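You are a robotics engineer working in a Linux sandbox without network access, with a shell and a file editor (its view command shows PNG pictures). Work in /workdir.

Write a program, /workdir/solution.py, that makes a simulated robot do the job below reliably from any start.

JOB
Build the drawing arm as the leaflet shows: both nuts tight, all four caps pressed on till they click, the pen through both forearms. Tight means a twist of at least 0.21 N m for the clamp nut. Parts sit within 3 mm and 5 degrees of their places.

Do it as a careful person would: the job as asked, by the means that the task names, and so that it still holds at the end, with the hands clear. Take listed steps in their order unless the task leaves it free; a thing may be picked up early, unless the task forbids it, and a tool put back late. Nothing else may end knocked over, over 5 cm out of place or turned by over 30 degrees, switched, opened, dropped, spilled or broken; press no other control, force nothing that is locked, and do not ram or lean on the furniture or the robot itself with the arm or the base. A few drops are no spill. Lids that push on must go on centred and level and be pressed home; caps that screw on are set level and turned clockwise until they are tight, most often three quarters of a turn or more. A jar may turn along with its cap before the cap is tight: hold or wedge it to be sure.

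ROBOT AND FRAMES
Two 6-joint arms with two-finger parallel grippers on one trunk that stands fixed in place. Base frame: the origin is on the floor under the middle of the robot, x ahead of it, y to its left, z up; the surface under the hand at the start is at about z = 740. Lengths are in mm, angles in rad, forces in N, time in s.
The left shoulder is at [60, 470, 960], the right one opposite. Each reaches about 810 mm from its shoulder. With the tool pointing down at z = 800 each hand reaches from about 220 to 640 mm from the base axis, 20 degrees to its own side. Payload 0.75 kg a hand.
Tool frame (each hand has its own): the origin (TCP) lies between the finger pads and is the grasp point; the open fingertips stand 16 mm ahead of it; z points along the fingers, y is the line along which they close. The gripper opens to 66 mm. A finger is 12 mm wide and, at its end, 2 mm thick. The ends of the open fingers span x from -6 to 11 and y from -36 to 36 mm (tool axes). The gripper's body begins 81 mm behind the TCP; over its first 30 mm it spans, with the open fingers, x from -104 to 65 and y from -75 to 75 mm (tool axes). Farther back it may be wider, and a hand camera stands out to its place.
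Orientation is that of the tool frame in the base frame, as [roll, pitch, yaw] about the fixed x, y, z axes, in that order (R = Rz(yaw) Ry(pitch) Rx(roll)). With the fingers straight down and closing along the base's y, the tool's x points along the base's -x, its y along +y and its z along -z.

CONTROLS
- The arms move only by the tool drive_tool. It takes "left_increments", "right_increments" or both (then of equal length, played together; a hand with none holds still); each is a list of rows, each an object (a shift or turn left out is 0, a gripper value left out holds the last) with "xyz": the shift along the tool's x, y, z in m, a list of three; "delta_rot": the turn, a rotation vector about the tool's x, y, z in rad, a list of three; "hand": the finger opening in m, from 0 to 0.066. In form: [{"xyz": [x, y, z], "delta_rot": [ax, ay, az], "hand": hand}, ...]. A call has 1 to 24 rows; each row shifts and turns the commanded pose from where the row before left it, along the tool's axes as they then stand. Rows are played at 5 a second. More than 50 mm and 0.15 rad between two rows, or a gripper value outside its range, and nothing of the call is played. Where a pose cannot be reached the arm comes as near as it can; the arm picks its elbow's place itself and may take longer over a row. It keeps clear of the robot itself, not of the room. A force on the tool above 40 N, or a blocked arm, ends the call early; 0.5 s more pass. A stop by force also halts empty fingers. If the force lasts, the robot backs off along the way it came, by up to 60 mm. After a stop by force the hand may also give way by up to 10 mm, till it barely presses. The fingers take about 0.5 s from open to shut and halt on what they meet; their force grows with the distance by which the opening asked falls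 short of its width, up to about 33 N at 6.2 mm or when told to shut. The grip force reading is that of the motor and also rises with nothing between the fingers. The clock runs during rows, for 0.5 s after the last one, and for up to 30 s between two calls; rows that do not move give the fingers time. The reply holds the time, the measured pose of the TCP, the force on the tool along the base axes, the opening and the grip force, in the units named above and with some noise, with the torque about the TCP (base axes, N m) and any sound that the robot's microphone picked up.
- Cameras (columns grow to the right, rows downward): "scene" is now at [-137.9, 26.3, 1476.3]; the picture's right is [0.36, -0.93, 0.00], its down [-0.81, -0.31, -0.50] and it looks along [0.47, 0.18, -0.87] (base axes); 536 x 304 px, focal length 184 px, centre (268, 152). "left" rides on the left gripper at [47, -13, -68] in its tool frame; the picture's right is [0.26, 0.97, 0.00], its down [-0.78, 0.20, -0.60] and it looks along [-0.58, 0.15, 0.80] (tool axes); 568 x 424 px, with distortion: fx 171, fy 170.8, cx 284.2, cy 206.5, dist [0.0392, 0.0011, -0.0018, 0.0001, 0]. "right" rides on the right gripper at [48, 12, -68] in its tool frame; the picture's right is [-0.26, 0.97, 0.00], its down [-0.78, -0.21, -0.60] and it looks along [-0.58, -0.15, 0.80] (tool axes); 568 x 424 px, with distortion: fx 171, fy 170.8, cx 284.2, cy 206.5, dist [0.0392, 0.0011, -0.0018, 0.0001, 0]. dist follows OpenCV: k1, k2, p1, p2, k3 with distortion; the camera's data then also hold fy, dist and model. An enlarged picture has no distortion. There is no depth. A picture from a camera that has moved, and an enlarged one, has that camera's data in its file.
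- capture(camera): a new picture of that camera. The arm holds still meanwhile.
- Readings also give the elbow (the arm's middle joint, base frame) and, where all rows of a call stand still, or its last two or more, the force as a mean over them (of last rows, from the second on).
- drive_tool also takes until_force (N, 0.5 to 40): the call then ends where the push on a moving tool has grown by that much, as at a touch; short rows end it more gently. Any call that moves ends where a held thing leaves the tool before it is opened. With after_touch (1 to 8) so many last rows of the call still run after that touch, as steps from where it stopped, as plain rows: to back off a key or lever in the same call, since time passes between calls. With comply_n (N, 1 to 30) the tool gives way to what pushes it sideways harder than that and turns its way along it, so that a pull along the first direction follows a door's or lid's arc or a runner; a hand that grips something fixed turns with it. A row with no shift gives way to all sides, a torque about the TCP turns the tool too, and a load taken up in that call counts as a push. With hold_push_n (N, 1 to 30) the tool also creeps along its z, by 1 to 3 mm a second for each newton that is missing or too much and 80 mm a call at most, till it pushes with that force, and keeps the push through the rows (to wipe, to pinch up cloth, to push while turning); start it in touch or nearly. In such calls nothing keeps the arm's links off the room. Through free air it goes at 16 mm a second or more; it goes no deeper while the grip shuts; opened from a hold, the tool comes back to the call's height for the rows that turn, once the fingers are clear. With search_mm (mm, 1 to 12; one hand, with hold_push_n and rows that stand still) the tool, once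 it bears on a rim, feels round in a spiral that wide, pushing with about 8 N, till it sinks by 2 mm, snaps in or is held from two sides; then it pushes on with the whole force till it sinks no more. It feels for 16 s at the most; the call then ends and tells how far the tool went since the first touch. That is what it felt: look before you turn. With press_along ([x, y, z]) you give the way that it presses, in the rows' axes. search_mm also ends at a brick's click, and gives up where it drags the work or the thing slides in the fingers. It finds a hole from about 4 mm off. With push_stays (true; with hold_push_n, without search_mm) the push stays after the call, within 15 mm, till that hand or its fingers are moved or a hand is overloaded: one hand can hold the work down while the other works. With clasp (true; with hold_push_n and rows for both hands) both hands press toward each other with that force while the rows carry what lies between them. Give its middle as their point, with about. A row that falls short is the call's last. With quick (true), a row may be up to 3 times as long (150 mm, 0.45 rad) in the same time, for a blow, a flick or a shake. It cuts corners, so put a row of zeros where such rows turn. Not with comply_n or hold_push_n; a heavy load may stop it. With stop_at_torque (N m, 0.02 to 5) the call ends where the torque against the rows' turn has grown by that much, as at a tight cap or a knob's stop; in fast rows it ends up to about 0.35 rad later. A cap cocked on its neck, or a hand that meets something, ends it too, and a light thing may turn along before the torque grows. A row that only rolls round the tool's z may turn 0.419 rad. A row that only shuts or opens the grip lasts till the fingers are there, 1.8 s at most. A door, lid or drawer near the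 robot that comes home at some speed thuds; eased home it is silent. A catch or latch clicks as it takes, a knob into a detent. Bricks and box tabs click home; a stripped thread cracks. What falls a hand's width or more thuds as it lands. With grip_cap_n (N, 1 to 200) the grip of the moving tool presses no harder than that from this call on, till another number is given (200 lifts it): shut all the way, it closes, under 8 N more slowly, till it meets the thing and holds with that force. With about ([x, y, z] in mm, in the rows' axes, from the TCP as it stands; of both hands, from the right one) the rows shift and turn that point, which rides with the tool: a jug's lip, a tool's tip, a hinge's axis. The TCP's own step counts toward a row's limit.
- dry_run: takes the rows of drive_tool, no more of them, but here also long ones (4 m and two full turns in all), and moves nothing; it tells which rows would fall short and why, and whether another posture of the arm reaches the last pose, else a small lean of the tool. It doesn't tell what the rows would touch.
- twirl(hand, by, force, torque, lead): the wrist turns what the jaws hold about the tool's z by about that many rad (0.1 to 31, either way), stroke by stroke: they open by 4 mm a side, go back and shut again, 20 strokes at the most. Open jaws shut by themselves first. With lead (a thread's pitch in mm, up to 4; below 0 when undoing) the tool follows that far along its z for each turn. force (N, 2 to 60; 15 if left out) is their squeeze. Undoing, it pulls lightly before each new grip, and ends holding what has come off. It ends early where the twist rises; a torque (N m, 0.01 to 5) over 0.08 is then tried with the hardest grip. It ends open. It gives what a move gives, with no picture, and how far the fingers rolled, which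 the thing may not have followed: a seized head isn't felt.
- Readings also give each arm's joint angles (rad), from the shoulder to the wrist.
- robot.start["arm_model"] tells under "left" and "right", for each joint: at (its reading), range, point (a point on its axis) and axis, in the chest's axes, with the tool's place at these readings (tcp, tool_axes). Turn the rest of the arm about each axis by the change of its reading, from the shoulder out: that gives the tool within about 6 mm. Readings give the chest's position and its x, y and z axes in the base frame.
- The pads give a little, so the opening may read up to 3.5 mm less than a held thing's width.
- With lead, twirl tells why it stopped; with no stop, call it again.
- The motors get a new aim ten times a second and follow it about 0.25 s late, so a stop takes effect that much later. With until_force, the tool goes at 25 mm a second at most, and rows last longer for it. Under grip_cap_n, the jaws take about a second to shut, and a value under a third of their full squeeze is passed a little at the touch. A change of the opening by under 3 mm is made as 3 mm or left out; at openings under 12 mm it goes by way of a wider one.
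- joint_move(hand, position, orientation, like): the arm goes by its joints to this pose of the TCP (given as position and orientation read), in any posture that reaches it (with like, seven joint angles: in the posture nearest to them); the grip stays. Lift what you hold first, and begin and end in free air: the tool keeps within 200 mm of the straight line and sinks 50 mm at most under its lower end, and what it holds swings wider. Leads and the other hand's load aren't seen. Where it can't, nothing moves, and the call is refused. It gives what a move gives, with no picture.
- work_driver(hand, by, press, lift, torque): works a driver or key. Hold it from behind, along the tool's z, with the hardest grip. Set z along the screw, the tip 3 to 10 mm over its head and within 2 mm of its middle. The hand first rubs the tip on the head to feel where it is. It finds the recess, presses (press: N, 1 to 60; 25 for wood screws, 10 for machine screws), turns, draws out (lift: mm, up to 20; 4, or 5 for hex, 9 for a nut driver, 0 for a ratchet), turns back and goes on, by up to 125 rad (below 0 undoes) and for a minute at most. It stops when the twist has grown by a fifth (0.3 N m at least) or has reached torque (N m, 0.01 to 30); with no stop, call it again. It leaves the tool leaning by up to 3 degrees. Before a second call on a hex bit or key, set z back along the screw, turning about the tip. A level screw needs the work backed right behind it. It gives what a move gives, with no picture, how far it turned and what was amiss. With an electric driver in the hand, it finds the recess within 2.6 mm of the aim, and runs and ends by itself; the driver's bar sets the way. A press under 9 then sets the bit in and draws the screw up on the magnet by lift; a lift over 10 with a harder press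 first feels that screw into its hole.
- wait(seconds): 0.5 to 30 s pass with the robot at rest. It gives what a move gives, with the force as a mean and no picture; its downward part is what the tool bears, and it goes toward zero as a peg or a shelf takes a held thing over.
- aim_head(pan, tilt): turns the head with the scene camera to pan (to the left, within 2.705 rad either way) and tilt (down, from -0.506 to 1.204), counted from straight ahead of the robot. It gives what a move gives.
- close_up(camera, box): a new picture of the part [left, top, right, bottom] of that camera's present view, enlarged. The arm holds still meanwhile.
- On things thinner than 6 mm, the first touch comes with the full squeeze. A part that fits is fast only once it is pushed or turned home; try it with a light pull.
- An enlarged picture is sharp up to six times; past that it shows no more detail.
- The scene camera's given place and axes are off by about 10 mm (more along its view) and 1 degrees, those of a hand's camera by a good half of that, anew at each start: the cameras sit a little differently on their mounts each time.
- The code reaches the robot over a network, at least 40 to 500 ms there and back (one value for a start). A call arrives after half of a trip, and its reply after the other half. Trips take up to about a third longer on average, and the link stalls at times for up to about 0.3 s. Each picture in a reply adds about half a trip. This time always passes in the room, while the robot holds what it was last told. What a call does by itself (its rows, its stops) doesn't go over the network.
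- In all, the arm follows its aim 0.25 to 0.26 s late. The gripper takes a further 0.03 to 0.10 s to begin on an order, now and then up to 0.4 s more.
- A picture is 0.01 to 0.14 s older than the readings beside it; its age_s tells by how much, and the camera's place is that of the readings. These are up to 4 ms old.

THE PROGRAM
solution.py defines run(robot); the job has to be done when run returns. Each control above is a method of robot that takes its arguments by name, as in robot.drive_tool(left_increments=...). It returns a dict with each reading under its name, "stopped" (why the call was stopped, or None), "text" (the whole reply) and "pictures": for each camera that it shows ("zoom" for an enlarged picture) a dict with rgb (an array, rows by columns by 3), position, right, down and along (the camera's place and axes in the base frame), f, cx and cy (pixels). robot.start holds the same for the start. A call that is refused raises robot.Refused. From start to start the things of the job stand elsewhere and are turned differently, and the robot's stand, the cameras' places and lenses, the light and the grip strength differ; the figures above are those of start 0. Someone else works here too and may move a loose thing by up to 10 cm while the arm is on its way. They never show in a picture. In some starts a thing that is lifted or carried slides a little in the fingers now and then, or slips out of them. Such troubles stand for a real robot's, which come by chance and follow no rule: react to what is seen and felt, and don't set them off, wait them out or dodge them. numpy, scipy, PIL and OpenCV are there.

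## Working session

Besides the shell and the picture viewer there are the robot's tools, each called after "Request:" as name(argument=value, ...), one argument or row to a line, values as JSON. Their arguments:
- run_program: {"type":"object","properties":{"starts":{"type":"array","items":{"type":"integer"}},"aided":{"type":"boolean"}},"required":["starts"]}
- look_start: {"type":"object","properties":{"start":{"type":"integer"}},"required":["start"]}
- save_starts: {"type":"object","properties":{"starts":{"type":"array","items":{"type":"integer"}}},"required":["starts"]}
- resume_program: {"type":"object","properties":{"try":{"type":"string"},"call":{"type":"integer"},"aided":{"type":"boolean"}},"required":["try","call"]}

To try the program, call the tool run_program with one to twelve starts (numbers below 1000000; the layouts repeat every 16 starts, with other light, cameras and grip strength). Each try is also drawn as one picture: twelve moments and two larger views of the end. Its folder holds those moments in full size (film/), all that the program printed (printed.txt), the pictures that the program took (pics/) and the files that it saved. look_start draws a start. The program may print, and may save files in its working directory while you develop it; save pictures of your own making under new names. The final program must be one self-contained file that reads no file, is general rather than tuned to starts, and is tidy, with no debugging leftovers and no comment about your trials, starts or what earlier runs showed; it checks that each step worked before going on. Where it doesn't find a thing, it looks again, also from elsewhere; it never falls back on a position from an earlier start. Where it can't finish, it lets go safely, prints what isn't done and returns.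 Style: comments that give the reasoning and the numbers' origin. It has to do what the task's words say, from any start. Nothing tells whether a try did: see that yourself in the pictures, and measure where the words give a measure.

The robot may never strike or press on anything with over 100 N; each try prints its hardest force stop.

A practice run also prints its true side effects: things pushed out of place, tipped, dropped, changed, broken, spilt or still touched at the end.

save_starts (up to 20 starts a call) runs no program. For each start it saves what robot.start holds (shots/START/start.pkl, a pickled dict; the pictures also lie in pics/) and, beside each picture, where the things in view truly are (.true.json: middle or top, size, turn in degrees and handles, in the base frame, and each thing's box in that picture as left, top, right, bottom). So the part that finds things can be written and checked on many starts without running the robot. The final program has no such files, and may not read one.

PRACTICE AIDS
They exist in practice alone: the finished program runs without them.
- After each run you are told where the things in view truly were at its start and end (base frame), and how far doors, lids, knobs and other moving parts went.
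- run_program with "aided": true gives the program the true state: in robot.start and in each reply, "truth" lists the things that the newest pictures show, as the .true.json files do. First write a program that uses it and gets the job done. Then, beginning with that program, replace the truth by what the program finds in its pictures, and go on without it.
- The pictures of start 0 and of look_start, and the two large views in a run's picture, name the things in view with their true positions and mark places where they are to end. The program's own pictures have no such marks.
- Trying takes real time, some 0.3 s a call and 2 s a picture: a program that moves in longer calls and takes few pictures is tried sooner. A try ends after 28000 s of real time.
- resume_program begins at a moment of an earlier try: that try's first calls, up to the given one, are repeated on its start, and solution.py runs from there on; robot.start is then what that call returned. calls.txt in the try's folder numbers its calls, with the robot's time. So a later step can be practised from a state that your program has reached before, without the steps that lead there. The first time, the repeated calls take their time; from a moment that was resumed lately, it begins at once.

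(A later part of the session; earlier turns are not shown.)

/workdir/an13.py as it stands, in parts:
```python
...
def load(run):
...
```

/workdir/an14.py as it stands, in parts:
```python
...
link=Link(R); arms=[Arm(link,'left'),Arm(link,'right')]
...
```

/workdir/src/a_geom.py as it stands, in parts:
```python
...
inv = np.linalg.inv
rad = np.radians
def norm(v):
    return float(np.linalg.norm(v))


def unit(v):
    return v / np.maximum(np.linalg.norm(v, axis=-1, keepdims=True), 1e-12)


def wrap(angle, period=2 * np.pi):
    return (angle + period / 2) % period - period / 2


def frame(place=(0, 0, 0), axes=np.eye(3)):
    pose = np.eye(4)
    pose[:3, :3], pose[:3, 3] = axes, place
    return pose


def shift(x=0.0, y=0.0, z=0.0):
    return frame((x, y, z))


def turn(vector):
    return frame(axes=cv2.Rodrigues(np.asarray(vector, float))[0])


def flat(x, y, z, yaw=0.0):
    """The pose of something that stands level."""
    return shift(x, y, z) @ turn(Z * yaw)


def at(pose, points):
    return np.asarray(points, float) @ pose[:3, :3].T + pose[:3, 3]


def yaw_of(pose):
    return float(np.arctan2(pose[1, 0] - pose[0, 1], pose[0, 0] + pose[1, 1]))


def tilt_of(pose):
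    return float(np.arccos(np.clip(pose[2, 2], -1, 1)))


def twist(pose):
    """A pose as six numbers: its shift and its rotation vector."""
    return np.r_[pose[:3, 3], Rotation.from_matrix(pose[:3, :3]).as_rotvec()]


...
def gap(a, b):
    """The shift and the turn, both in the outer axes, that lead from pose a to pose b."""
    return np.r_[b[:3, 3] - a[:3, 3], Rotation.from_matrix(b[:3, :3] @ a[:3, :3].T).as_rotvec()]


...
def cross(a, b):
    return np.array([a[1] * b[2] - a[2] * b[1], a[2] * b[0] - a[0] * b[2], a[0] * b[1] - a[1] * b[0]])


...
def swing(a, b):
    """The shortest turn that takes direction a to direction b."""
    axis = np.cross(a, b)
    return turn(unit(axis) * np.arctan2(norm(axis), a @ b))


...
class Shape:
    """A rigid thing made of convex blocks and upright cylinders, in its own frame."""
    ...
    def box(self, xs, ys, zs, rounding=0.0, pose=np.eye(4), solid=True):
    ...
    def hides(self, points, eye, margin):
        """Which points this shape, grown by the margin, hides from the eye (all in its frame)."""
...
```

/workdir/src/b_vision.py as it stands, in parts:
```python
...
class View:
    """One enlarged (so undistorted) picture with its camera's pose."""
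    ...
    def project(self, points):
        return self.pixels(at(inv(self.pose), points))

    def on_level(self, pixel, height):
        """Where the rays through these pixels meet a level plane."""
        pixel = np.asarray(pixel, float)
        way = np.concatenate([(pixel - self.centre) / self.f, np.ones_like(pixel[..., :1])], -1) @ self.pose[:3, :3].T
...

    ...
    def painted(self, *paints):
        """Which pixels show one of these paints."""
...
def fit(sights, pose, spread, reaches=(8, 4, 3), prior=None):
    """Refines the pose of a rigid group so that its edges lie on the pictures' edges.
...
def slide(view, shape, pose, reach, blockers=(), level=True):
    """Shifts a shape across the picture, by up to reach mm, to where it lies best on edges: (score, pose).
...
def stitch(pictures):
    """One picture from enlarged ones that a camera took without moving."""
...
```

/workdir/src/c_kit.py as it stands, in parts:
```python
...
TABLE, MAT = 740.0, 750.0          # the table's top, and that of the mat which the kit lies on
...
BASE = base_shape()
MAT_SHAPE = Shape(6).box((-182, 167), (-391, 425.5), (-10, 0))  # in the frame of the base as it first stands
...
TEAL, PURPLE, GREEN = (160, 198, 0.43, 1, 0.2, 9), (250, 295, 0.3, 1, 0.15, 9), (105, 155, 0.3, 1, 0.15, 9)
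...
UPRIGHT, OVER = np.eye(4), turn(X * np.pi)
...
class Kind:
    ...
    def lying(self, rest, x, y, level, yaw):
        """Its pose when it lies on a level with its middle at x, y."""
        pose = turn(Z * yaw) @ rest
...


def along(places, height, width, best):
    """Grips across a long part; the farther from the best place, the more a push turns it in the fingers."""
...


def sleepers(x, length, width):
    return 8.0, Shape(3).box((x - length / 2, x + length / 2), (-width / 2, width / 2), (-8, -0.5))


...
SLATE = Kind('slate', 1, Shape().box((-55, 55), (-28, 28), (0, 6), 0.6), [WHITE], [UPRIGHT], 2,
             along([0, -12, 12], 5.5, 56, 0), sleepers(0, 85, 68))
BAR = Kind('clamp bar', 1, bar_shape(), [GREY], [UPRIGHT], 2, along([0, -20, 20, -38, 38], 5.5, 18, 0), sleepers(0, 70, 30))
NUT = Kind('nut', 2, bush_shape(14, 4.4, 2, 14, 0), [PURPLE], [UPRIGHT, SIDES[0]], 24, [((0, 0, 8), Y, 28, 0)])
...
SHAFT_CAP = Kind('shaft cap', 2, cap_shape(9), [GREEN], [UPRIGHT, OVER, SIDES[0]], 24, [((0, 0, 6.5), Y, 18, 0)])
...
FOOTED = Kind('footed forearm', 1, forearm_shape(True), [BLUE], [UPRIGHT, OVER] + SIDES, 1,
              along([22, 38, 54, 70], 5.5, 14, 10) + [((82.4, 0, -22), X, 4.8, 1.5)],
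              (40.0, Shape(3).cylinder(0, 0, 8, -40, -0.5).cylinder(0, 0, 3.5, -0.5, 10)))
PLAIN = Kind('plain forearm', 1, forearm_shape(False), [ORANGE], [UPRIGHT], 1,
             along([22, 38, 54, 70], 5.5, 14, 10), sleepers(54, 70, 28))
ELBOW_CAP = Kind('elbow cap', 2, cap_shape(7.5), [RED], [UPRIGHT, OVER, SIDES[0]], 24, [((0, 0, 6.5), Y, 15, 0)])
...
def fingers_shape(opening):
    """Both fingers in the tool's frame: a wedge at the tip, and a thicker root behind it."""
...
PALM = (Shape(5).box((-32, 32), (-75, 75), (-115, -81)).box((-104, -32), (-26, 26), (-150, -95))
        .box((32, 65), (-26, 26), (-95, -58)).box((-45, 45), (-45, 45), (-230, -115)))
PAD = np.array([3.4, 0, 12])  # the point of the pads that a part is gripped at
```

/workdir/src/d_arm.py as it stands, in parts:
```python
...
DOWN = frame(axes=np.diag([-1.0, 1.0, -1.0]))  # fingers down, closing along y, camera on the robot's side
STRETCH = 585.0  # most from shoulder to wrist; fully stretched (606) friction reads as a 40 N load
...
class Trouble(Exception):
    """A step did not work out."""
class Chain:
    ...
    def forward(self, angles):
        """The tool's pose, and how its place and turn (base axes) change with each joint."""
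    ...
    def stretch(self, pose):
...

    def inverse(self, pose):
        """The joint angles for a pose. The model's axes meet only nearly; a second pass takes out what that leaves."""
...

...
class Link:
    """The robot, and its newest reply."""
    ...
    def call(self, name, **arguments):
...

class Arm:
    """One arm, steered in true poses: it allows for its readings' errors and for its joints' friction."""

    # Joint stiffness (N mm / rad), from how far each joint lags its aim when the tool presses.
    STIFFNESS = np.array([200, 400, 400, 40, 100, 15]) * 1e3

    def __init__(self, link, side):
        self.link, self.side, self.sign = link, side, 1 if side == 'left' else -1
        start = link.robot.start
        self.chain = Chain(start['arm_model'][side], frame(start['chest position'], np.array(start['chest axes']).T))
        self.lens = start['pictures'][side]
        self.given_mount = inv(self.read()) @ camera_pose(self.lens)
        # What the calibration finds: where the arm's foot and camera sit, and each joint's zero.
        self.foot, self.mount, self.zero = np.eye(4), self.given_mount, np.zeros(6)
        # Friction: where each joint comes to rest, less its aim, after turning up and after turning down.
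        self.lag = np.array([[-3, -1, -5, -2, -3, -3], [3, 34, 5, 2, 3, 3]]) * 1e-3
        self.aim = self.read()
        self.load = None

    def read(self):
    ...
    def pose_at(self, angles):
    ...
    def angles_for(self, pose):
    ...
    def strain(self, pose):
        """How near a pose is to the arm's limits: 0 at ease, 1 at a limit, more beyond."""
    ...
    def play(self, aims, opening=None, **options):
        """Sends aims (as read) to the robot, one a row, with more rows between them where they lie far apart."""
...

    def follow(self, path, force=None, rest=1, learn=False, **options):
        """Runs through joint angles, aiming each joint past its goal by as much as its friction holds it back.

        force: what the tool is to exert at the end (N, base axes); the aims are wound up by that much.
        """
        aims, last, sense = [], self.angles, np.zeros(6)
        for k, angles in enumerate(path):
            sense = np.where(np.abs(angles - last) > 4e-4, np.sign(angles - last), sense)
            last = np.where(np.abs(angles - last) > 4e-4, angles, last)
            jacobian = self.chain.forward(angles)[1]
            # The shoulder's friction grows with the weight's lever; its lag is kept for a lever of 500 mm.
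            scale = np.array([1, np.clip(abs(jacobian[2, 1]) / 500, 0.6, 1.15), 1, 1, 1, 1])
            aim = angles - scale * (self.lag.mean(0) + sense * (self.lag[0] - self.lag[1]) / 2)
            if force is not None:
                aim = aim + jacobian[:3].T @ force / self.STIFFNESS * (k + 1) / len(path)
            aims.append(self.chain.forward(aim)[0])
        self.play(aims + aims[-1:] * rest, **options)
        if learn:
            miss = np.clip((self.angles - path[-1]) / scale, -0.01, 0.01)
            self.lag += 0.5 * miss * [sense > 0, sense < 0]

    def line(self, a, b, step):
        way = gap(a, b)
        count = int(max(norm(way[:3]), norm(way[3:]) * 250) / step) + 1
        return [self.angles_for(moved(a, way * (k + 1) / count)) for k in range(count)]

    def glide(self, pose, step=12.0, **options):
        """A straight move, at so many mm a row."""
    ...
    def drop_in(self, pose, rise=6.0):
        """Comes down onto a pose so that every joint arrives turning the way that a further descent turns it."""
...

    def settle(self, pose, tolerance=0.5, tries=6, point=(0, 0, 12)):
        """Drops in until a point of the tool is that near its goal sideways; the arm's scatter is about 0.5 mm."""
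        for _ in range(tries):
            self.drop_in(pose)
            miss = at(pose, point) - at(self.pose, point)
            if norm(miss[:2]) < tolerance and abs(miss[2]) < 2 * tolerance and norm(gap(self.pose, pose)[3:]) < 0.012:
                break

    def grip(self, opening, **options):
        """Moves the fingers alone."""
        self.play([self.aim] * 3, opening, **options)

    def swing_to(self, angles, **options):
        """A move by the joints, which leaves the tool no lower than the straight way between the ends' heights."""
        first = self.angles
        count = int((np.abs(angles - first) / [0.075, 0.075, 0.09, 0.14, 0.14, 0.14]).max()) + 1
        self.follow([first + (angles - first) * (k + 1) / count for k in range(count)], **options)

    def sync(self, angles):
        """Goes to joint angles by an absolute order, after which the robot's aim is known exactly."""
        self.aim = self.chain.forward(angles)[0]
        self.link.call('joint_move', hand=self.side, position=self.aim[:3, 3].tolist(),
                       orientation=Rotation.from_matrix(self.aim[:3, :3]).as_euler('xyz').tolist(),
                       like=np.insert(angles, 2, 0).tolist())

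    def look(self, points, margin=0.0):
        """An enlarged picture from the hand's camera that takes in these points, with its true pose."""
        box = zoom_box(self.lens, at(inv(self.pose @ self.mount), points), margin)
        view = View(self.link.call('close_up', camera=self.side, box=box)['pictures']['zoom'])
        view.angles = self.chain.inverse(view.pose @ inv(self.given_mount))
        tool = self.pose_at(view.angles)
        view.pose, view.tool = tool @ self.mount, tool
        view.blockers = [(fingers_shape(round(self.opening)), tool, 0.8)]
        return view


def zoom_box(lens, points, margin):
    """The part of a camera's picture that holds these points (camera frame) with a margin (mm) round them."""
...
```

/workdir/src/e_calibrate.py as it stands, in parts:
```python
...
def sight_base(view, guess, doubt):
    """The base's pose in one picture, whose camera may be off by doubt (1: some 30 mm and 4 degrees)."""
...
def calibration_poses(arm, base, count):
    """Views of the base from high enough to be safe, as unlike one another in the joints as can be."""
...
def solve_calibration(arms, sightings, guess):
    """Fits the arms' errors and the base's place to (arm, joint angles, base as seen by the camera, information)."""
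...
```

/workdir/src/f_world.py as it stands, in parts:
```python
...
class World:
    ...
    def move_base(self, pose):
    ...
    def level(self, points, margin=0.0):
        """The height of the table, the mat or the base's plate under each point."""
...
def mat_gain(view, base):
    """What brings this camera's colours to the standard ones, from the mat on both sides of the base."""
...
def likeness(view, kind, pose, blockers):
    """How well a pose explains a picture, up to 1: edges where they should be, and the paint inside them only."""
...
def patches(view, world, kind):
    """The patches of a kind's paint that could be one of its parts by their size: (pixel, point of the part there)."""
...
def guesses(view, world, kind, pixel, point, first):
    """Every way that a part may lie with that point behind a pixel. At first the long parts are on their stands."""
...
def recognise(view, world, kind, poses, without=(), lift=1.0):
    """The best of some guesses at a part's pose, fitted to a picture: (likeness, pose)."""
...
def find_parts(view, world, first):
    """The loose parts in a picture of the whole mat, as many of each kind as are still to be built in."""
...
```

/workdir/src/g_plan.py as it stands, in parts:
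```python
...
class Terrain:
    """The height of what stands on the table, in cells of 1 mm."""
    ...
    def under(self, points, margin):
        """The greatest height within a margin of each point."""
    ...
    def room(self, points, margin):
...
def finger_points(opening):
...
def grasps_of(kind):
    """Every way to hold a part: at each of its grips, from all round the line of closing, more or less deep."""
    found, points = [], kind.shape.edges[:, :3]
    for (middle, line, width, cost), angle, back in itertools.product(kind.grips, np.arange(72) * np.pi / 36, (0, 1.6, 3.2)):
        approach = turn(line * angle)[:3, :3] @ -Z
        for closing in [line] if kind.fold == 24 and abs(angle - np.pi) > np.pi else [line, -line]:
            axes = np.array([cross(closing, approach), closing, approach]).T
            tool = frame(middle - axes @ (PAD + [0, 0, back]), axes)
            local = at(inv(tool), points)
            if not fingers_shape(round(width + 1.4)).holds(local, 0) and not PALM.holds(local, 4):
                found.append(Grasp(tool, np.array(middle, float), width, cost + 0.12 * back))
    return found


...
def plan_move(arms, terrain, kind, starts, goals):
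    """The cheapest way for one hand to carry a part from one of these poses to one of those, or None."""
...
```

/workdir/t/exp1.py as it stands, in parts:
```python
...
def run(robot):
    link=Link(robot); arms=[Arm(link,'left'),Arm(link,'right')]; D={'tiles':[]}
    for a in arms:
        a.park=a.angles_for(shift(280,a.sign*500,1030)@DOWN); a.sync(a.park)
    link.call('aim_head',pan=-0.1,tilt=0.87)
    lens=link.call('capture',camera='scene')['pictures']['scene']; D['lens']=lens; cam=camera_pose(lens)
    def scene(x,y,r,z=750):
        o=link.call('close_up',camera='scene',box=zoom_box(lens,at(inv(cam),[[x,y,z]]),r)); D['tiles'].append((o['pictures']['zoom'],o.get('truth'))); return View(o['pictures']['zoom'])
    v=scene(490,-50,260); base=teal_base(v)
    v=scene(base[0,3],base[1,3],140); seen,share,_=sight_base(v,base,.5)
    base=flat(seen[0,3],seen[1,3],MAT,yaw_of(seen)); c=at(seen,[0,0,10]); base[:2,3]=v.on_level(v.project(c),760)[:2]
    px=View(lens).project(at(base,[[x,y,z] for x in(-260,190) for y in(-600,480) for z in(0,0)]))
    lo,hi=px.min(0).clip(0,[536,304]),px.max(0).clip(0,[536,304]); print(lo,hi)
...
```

```bash
cd /workdir
python3 - <<'EOF'
s=open('src/c_kit.py').read()
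s=s.replace('''def sleepers(x, length, width):
    return 8.0, Shape(3).box((x - length / 2, x + length / 2), (-width / 2, width / 2), (-8, -0.5))
''','''FOREARM_GRIPS = along([22, 38, 54, 70], 5.5, 14, 0) + [((0, 0, 5.5), turn(Z * a)[:3, 1], 18, abs(a)) for a in (0, -0.2, 0.2, -0.4, 0.4)]


def sleepers(places, length):
    shape = Shape(3)
    for x in places:
        shape.box((x - 5, x + 5), (-length / 2, length / 2), (-8, -0.5))
    return 8.0, shape
''')
s=s.replace("sleepers(0, 85, 68)","sleepers((-35, 35), 68)").replace("sleepers(0, 70, 30)","sleepers((-30, 30), 32)").replace("sleepers(54, 70, 28)","sleepers((23, 83), 32)")
s=s.replace("along([22, 38, 54, 70], 5.5, 14, 10)","FOREARM_GRIPS").replace("along([0, -20, 20, -38, 38], 5.5, 18, 0)","along([0, -15, 15, -44, 44], 5.5, 18, 0)")
open('src/c_kit.py','w').write(s)

s=open('src/g_plan.py').read()
s=s.replace("for closing in [line] if kind.fold == 24 and abs(angle - np.pi) > np.pi else [line, -line]:","for closing in (line, -line):")
s+='''

def plan_carry(arms, terrain, part, goals):
    """A move for a part as it lies. At the arm's full reach a long part is taken askew; it rolls square in the grip."""
    move = plan_move(arms, terrain, part.kind, [part.pose], goals)
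    if move is None and part.kind.fold < 24:
        axis = frame([0, 0, part.kind.grips[0][0][2]])
        rolled = [part.pose @ axis @ turn(X * roll) @ inv(axis) for roll in (-0.22, -0.16, -0.1, 0.1, 0.16, 0.22)]
        move = plan_move(arms, terrain, part.kind, rolled, goals)
    return move


def free_spots(arms, world, terrain, part, keep_out):
    """A few level places with room for a part and the fingers, the handiest for both arms first."""
    grid = np.array([(x, y, 0.0) for x in range(250, 600, 15) for y in range(-400, 401, 15)])
    grid[:, 2] = world.level(grid)
    reach = int(part.kind.radius) + 16
    rim = [world.level(grid + reach * turn(Z * k * np.pi / 4)[:3, 0]) == grid[:, 2] for k in range(8)]
    grid = grid[np.all(rim, 0) & (grid[:, 2] >= MAT) & (terrain.under(grid, reach) < grid[:, 2] + 5) & ~keep_out(grid, reach)]
    far = np.max([np.linalg.norm(grid - arm.chain.shoulder, axis=1) for arm in arms], 0)
    spots = []
    for spot in grid[np.argsort(far + 0.3 * np.linalg.norm(grid - part.middle, axis=1))]:
        if all(norm(spot - other) > 70 for other in spots):
            spots.append(spot)
    return spots[:6]


def plan_stopover(arms, world, part, seats, keep_out=lambda points, margin: np.zeros(len(points), bool)):
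    """A move that puts a part down more upright, or where a hand can take it on to its seat: (cost of both, move)."""
    kind, terrain, best = part.kind, Terrain(world, part), (np.inf, None)
    spots = free_spots(arms, world, terrain, part, keep_out)
    # One grip turns a part by a quarter turn at most, so one that is upside down goes onto its side first.
    for rest in [UPRIGHT] if tilt_of(part.pose) < 2.2 else [rest for rest in kind.rests if abs(rest[2, 2]) < 0.1]:
        for count, spot in enumerate(spots):
            if count >= 2 and best[1]:
                break
            yaws = np.arange(0, 2 * np.pi / (kind.fold if rest is UPRIGHT else 1), np.pi / 6)
            for pose in [kind.lying(rest, *spot, yaw) for yaw in yaws]:
                onward = plan_move(arms, terrain, kind, [pose], seats) if rest is UPRIGHT and seats else None
                cost = onward.cost if onward else 6.0
                move = plan_carry(arms, terrain, part, [pose]) if cost < best[0] else None
                if move and cost + move.cost < best[0]:
                    best = cost + move.cost, move
    return best
'''
open('src/g_plan.py','w').write(s)

s=open('src/d_arm.py').read()
s=s.replace('''    # Joint stiffness (N mm / rad), from how far each joint lags its aim when the tool presses.
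    STIFFNESS = np.array([200, 400, 400, 40, 100, 15]) * 1e3
''','''    # Joint stiffness (N mm / rad), from how far each joint lags its aim when the tool presses.
    STIFFNESS = np.array([80, 260, 240, 25, 100, 15]) * 1e3
''')
s=s.replace("        self.load = None\n","        self.gain = 1.0  # for the camera's colours\n        self.load = None  # (part, its pose in the tool's frame) while the hand holds something\n")
s=s.replace("View(self.link.call('close_up', camera=self.side, box=box)['pictures']['zoom'])","View(self.link.call('close_up', camera=self.side, box=box)['pictures']['zoom'], self.gain)")
old=s[s.index("    def follow(self"):s.index("    def line(self")]
s=s.replace(old,'''    def follow(self, path, rest=1, learn=False, **options):
        """Runs through joint angles, aiming each joint past its goal by as much as its friction holds it back."""
        aims, last, sense = [], self.angles, np.zeros(6)
        for angles in path:
            sense = np.where(np.abs(angles - last) > 4e-4, np.sign(angles - last), sense)
            last = np.where(np.abs(angles - last) > 4e-4, angles, last)
            # The shoulder's friction grows with the weight's lever; its lag is kept for a lever of 500 mm.
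            scale = np.array([1, np.clip(abs(self.chain.forward(angles)[1][2, 1]) / 500, 0.6, 1.15), 1, 1, 1, 1])
            aims.append(self.chain.forward(angles - scale * (self.lag.mean(0) + sense * (self.lag[0] - self.lag[1]) / 2))[0])
        self.play(aims + aims[-1:] * rest, **options)
        if learn:
            miss = np.clip((self.angles - path[-1]) / scale, -0.01, 0.01)
            self.lag += 0.6 * miss * [sense > 0, sense < 0]

    def nudge(self, changes, rest=0, **options):
        """Changes the joints' present aims, which keeps whatever allowance for friction they already hold."""
        aim = self.chain.inverse(self.aim)
        aims = [self.chain.forward(aim + change)[0] for change in changes]
        self.play(aims + aims[-1:] * rest, **options)

    def sink(self, start, depth, step=2.0, **options):
        """Goes on straight down after settling at start."""
        first = self.angles_for(start)
        self.nudge([angles - first for angles in self.line(start, shift(z=-depth) @ start, step)], **options)

    def winding(self, force, point):
        """How far the joints' aims must lead for a point of the tool to push down with a force."""
        pose, jacobian = self.chain.forward(self.angles)
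        return jacobian.T @ np.r_[-force * Z, cross(pose[:3, :3] @ point, -force * Z)] / self.STIFFNESS

''')
old=s[s.index("    def settle(self"):s.index("    def grip(self")]
s=s.replace(old,'''    def settle(self, pose, tolerance, point=PAD, tries=7):
        """Drops in until a point of the tool is that near its goal sideways; the arm's scatter is about 0.5 mm."""
        for count in range(tries):
            self.drop_in(pose)
            miss = at(pose, point) - at(self.pose, point)
            if max(norm(miss[:2]), abs(miss[2]) / 3, 35 * norm(gap(self.pose, pose)[3:])) < tolerance * (1 + 0.12 * count):
                break
        return miss

''')
old=s[s.index("    def swing_to(self"):s.index("    def sync(self")]
s=s.replace(old,'''    def arc(self, first, last):
        """A way by the joints, at a brisk pace."""
        count = int((np.abs(last - first) / [0.07, 0.07, 0.09, 0.14, 0.14, 0.14]).max()) + 1
        return [first + (last - first) * (k + 1) / count for k in range(count)]

    def swing_to(self, angles, **options):
        self.follow(self.arc(self.angles, angles), **options)

    def raised(self, pose, height):
        """A pose taken up to a height, and drawn in toward the shoulder as far as that needs."""
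        pose = shift(z=max(height - pose[2, 3], 0)) @ pose
        inward = unit((self.chain.shoulder - at(pose, self.chain.wrist_in_tool)) * [1, 1, 0])
        while self.chain.stretch(pose) > STRETCH + 3:
            pose = frame(2 * inward) @ pose
        return pose

''')
open('src/d_arm.py','w').write(s)
EOF
cat > src/h_work.py <<'EOF'
# ----------------------------------------------------------------------------------------------
# Handling: looking, picking up, putting down.
# ----------------------------------------------------------------------------------------------

class Bench:
    """Both arms and the cameras, with what they know of the table."""

    def __init__(self, robot):
        self.link = Link(robot)
        self.arms = [Arm(self.link, 'left'), Arm(self.link, 'right')]
        self.world = self.lens = self.eye = self.gain = None
        self.busy = None  # the arm that is not parked

    # ------------------------------------------------------------------------------ getting ready

    def park_angles(self, arm):
        return arm.angles_for(shift(280, arm.sign * 500, 1030) @ DOWN)  # out of the scene camera's way

    def set_up(self):
        for arm in self.arms:
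            arm.sync(self.park_angles(arm))
        base = self.find_base()
        sightings = []
        for arm in self.arms:
            gains = []
            for angles in calibration_poses(arm, base, 10):
                arm.swing_to(angles, rest=2)
                view = arm.look(at(base, BASE.corners), 20)
                seen, share, information = sight_base(view, base, 1)
                if share > 0.6:
                    sightings.append((arm, view.angles, inv(view.pose) @ seen, information))
                    gains.append(mat_gain(view, seen))
            if len(gains) < 6:
                raise Trouble(f'the {arm.side} hand does not see the base')
            arm.gain = np.median(np.vstack(gains), 0)
            arm.swing_to(self.park_angles(arm))
        self.world = World(solve_calibration(self.arms, sightings, base)[0])
        self.survey(first=True)

    def scene_close_up(self, box):
        return self.link.call('close_up', camera='scene', box=box)['pictures']['zoom']

    def find_base(self):
        """The base's rough pose: the teal patch of its size."""
        for pan in (-0.1, 0.35, -0.55):
            self.link.call('aim_head', pan=pan, tilt=0.87)
            self.lens = self.link.call('capture', camera='scene')['pictures']['scene']
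            wide = View(self.lens, self.lens['rgb'].mean() / self.lens['rgb'].mean((0, 1)))
            for outline in cv2.findContours(wide.painted(TEAL), cv2.RETR_EXTERNAL, cv2.CHAIN_APPROX_NONE)[0]:
                (x, y), sides, angle = cv2.minAreaRect(wide.on_level(outline[:, 0], MAT + 10)[:, :2].astype(np.float32))
                if abs(max(sides) - 235) < 45 and abs(min(sides) - 200) < 40:
                    view = View(self.scene_close_up(zoom_box(self.lens, at(inv(wide.pose), [[x, y, MAT]]), 150)))
                    seen, share, _ = sight_base(view, flat(x, y, MAT, wrap(rad(angle), np.pi / 2)), 0.5)
                    if share > 0.6:
                        return flat(*view.on_level(view.project(seen[:3, 3]), MAT), yaw_of(seen))
        raise Trouble('the base is not to be seen')

    def survey(self, first=False):
        """Finds the base and the loose parts in a mosaic of enlarged pictures from the head's camera."""
        self.park()
        world, wide = self.world, View(self.lens)
        field = [(x, y, 0) for x in (-270, 190) for y in (-620, 500)] + [(130, -370, 120)]
        pixel = wide.project(at(world.mat, field))
        low, high, tile = pixel.min(0).clip(0, wide.size), pixel.max(0).clip(0, wide.size), wide.size // 5
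        steps = [np.linspace(a, b - t, int(np.ceil((b - a) / (t - 3)))).astype(int) for a, b, t in zip(low, high, tile)]
        view = View(stitch([self.scene_close_up(np.r_[corner, corner + tile].tolist()) for corner in itertools.product(*steps)]))
        if first:
            # The base and the mat, whose place the hands have measured, tell where this camera truly is.
            seen = sight_base(view, world.base, 0.5)[0]
            seen = fit([(view, shape, np.eye(4), ()) for shape in (BASE, MAT_SHAPE)], seen, (10, 10, 10, 0.02, 0.02, 0.02),
                       (12, 8, 4, 3))[0]
            self.gain, self.eye = np.median(mat_gain(view, seen), 0), world.base @ inv(seen) @ view.pose
        view.pose, view.gain = self.eye, self.gain
        if not first:
            pose = slide(view, BASE, world.base, 70)[1]
            pose = fit([(view, BASE, np.eye(4), ())], pose, (20, 20, 0.1, 1e-4, 1e-4, 0.2), (16, 12, 8, 4, 3))[0]
            world.move_base(flat(*pose[:2, 3], MAT, yaw_of(pose)))
        world.parts = [part for part in world.parts if part.seated] + find_parts(view, world, first)
        if first:
            world.stands = [(part.kind.stand[1], flat(*part.pose[:3, 3], yaw_of(part.pose)))
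                            for part in world.parts if part.kind.stand]

    # ------------------------------------------------------------------------------ getting about

    def park(self):
        if self.busy:
            self.travel(self.busy, self.busy.pose_at(self.park_angles(self.busy)))
            self.busy = None

    def outline(self, arm):
        """Points on the hand and on what it holds, in the tool's frame."""
        points = [PALM.edges[:, :3], finger_points(round(arm.opening))[::3]]
        return np.vstack(points + ([at(arm.load[1], arm.load[0].shape.edges[::4, :3])] if arm.load else []))

    def travel(self, arm, goal, **options):
        """Up, across and down again, no higher than needed, so that what slips does not fall far."""
        if self.busy is not arm:
            self.park()
            self.busy = arm
        terrain, points, start = Terrain(self.world, *(arm.load or [])[:1]), self.outline(arm), arm.pose
        for height in np.arange(min(start[2, 3], goal[2, 3]), 1040, 15):
            a, b = arm.raised(start, height), arm.raised(goal, height)
            across = arm.arc(arm.angles_for(a), arm.angles_for(b))
            stops = np.array([arm.angles_for(a)] + across)
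            checks = np.vstack([stops] + [stops[:-1] + share * np.diff(stops, axis=0) for share in (1 / 3, 2 / 3)])
            if all(terrain.room(at(arm.pose_at(angles), points), 10) > 10 for angles in checks):
                break
        up, down = arm.line(start, a, 12), arm.line(b, goal, 12)
        arm.follow(up + up[-1:] + across + across[-1:] + down, **options)

    def viewpoint(self, arm, tool, clear, points):
        """A pose near a tool pose, at least so many mm over it, from which the hand's camera sees these points."""
        terrain, outline, best = Terrain(self.world, *(arm.load or [])[:1]), self.outline(arm), (-np.inf, None)
        sideways = [np.zeros(3)] + [r * turn(Z * k * np.pi / 4)[:3, 0] for r in (18, 36) for k in range(8)]
        for rise, side in itertools.product((0, 15, 35, 60), sideways):
            pose = frame(side + (clear + rise) * Z) @ tool
            eye = at(inv(pose), (pose @ arm.mount)[:3, 3])
            local = at(inv(pose), points)
            seen = at(inv(arm.mount), local)
            shown = (np.abs(seen[:, :2]) < seen[:, 2:] * [1.2, 0.95]).all(1) & (seen[:, 2] > 45)
            shown &= ~fingers_shape(round(arm.opening)).hides(local, eye, 2.0)
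            if arm.load:
                shown &= ~arm.load[0].shape.hides(at(inv(arm.load[1]), local), at(inv(arm.load[1]), eye), 2.0)
            score = shown.mean() - (rise + norm(side)) / 300 - 3 * max(arm.strain(pose) - 1, 0)
            if score > best[0] and terrain.room(at(pose, outline), 5) > 6:
                best = score, pose
        return arm.raised(tool, tool[2, 3] + clear + 80) if best[1] is None else best[1]

    # ------------------------------------------------------------------------------ loose parts

    def inspect(self, arm, part, tool):
        """Looks at a loose part from near a tool pose and corrects its pose."""
        kind, world = part.kind, self.world
        points = at(part.pose, part.shape.edges[::7, :3])
        self.travel(arm, self.viewpoint(arm, tool, 35, points), rest=2)
        for margin in (12, 110):
            view = arm.look(points, margin)
            view.blockers = view.blockers if margin < 50 else [(fingers_shape(round(arm.opening)), view.tool, 2.0)]
            near = [guesses(view, world, kind, pixel, point, False) for pixel, point in patches(view, world, kind)]
            near = sorted((poses for poses in near if self.unclaimed(at(poses[0], kind.middle), part)),
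                          key=lambda poses: norm(at(poses[0], kind.middle) - part.middle))
            score, pose = recognise(view, world, kind, [part.pose], [part])
            if score < 0.85 or kind in (SHAFT_CAP, ELBOW_CAP):
                score, pose = max([(score, pose)] + [recognise(view, world, kind, poses, [part]) for poses in near[:2]],
                                  key=lambda found: found[0])
            note('inspect', view, [(part.shape, pose)], kind.name, score, gap(part.pose, pose))
            if score > 0.65:
                part.pose = pose
                return margin < 50
        world.refuted.append((kind, part.middle))
        raise Trouble(f'the {kind.name} is not where it was')

    def unclaimed(self, point, part):
        return all(norm(other.middle - point) > 0.8 * other.kind.radius for other in self.world.parts
                   if other is not part and other.kind.paints[0] == part.kind.paints[0])

    def pick(self, part, move):
        arm, grasp, tool = move.arm, move.grasp, move.take.tool
        above = max(at(part.pose, part.shape.corners)[:, 2].max() - at(tool, PAD)[2], 0)
        above = min(above, 12) + 9
        self.travel(arm, shift(z=above + 8) @ tool, opening=move.take.opening)
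        miss = arm.settle(shift(z=above) @ tool, 0.9)
        arm.sink(shift(z=above) @ tool, above + miss[2] * -1, step=4, rest=1)
        before = arm.pose
        arm.grip(0)
        say('grip', arm.opening, 'miss', gap(tool, before), gap(before, arm.pose))
        if abs(arm.opening + 1 - grasp.width) > 3:
            raise Trouble(f'the fingers missed the {part.kind.name}')
        # The pads centre the part and square it up; the rest stays as it was when they shut.
        held = inv(arm.pose) @ part.pose
        line = held[:3, :3] @ grasp.tool[:3, 1]
        middle = at(held, grasp.middle)
        held = frame(middle * [1, 0, 1]) @ swing(line, Y) @ frame(-middle) @ held
        arm.load = part, held
        self.lift(arm, 14)

    def lift(self, arm, height):
        pose = arm.pose
        arm.glide(arm.raised(pose, pose[2, 3] + height), step=5)

    def measure_load(self, arm, views, doubt=1.0):
        """Fits the held part's pose in the hand; between the pads it can only slide along them and turn about their line."""
        part, held = arm.load
        pad = frame(PAD)
        offset, spread = inv(pad) @ held, np.array([1.5 * doubt, 0.25, 1.5 * doubt, 0.012, 0.06 * doubt, 0.012])
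        tool = views[0].tool
        sights = [(view, part.shape, offset, ()) for view in views]
        starts = [tool @ pad, slide(views[0], part.shape, tool @ held, 5 * doubt, level=False)[1] @ inv(offset)]
        pose = max((fit(sights, start, spread, (12, 8, 4, 3), tool @ pad) for start in starts), key=lambda found: found[1])[0]
        score = likeness(views[0], part.kind, pose @ offset, ())
        note('load', views[0], [(part.shape, pose @ offset)], part.kind.name, score, twist(inv(tool @ pad) @ pose))
        arm.load = part, inv(tool) @ pose @ offset
        return score

    def release(self, arm, opening, height=25):
        part, held = arm.load
        part.pose, arm.load = arm.pose @ held, None
        arm.grip(opening)
        self.lift(arm, height)

    def put_down(self, move):
        """Sets the held part down on the table, the mat or the base."""
        arm = move.arm
        part = arm.load[0]
        self.measure_load(arm, [arm.look(at(arm.pose @ arm.load[1], part.shape.corners), 6)])
        tool = move.put.pose @ inv(arm.load[1])
        self.travel(arm, shift(z=12) @ tool)
        miss = arm.settle(shift(z=4) @ tool, 1.5)
        arm.sink(shift(z=4) @ tool, 4.5 - miss[2], rest=1)
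        self.release(arm, move.put.opening)
EOF
python3 an14.py "[((565,-150),(452,-10))]" ; grep -n "grasps_of\|def " src/g_plan.py | head -30
```

```text
(565, -150) (452, -10)  servo:l0.5r0.8 servo:l1.0r0.3 slate:l0.3 clamp b:-- nut:l0.2r0.6 nut:l0.8r0.1 upper a:l2.4 upper a:l2.4 shaft c:l0.2r0.3 shaft c:l0.4r0.2 ring:l0.5r0.0 footed :l1.6 ring:l0.1r0.4 plain f:r0.3 elbow c:l0.0r0.4 elbow c:l0.5r0.0 pen:r0.3 18s
13:    def __init__(self, world, *without):
22:    def under(self, points, margin):
29:    def room(self, points, margin):
32:    def opening_for(self, tool, width):
43:def finger_points(opening):
53:def grasps_of(kind):
67:def stance_cost(arm, tool):
78:def options(arm, grasp, poses):
83:def best_stance(terrain, grasp, choices):
97:def plan_move(arms, terrain, kind, starts, goals):
102:    for grasp in grasps_of(kind):
120:def plan_carry(arms, terrain, part, goals):
130:def free_spots(arms, world, terrain, part, keep_out):
145:def plan_stopover(arms, world, part, seats, keep_out=lambda points, margin: np.zeros(len(points), bool)):
```

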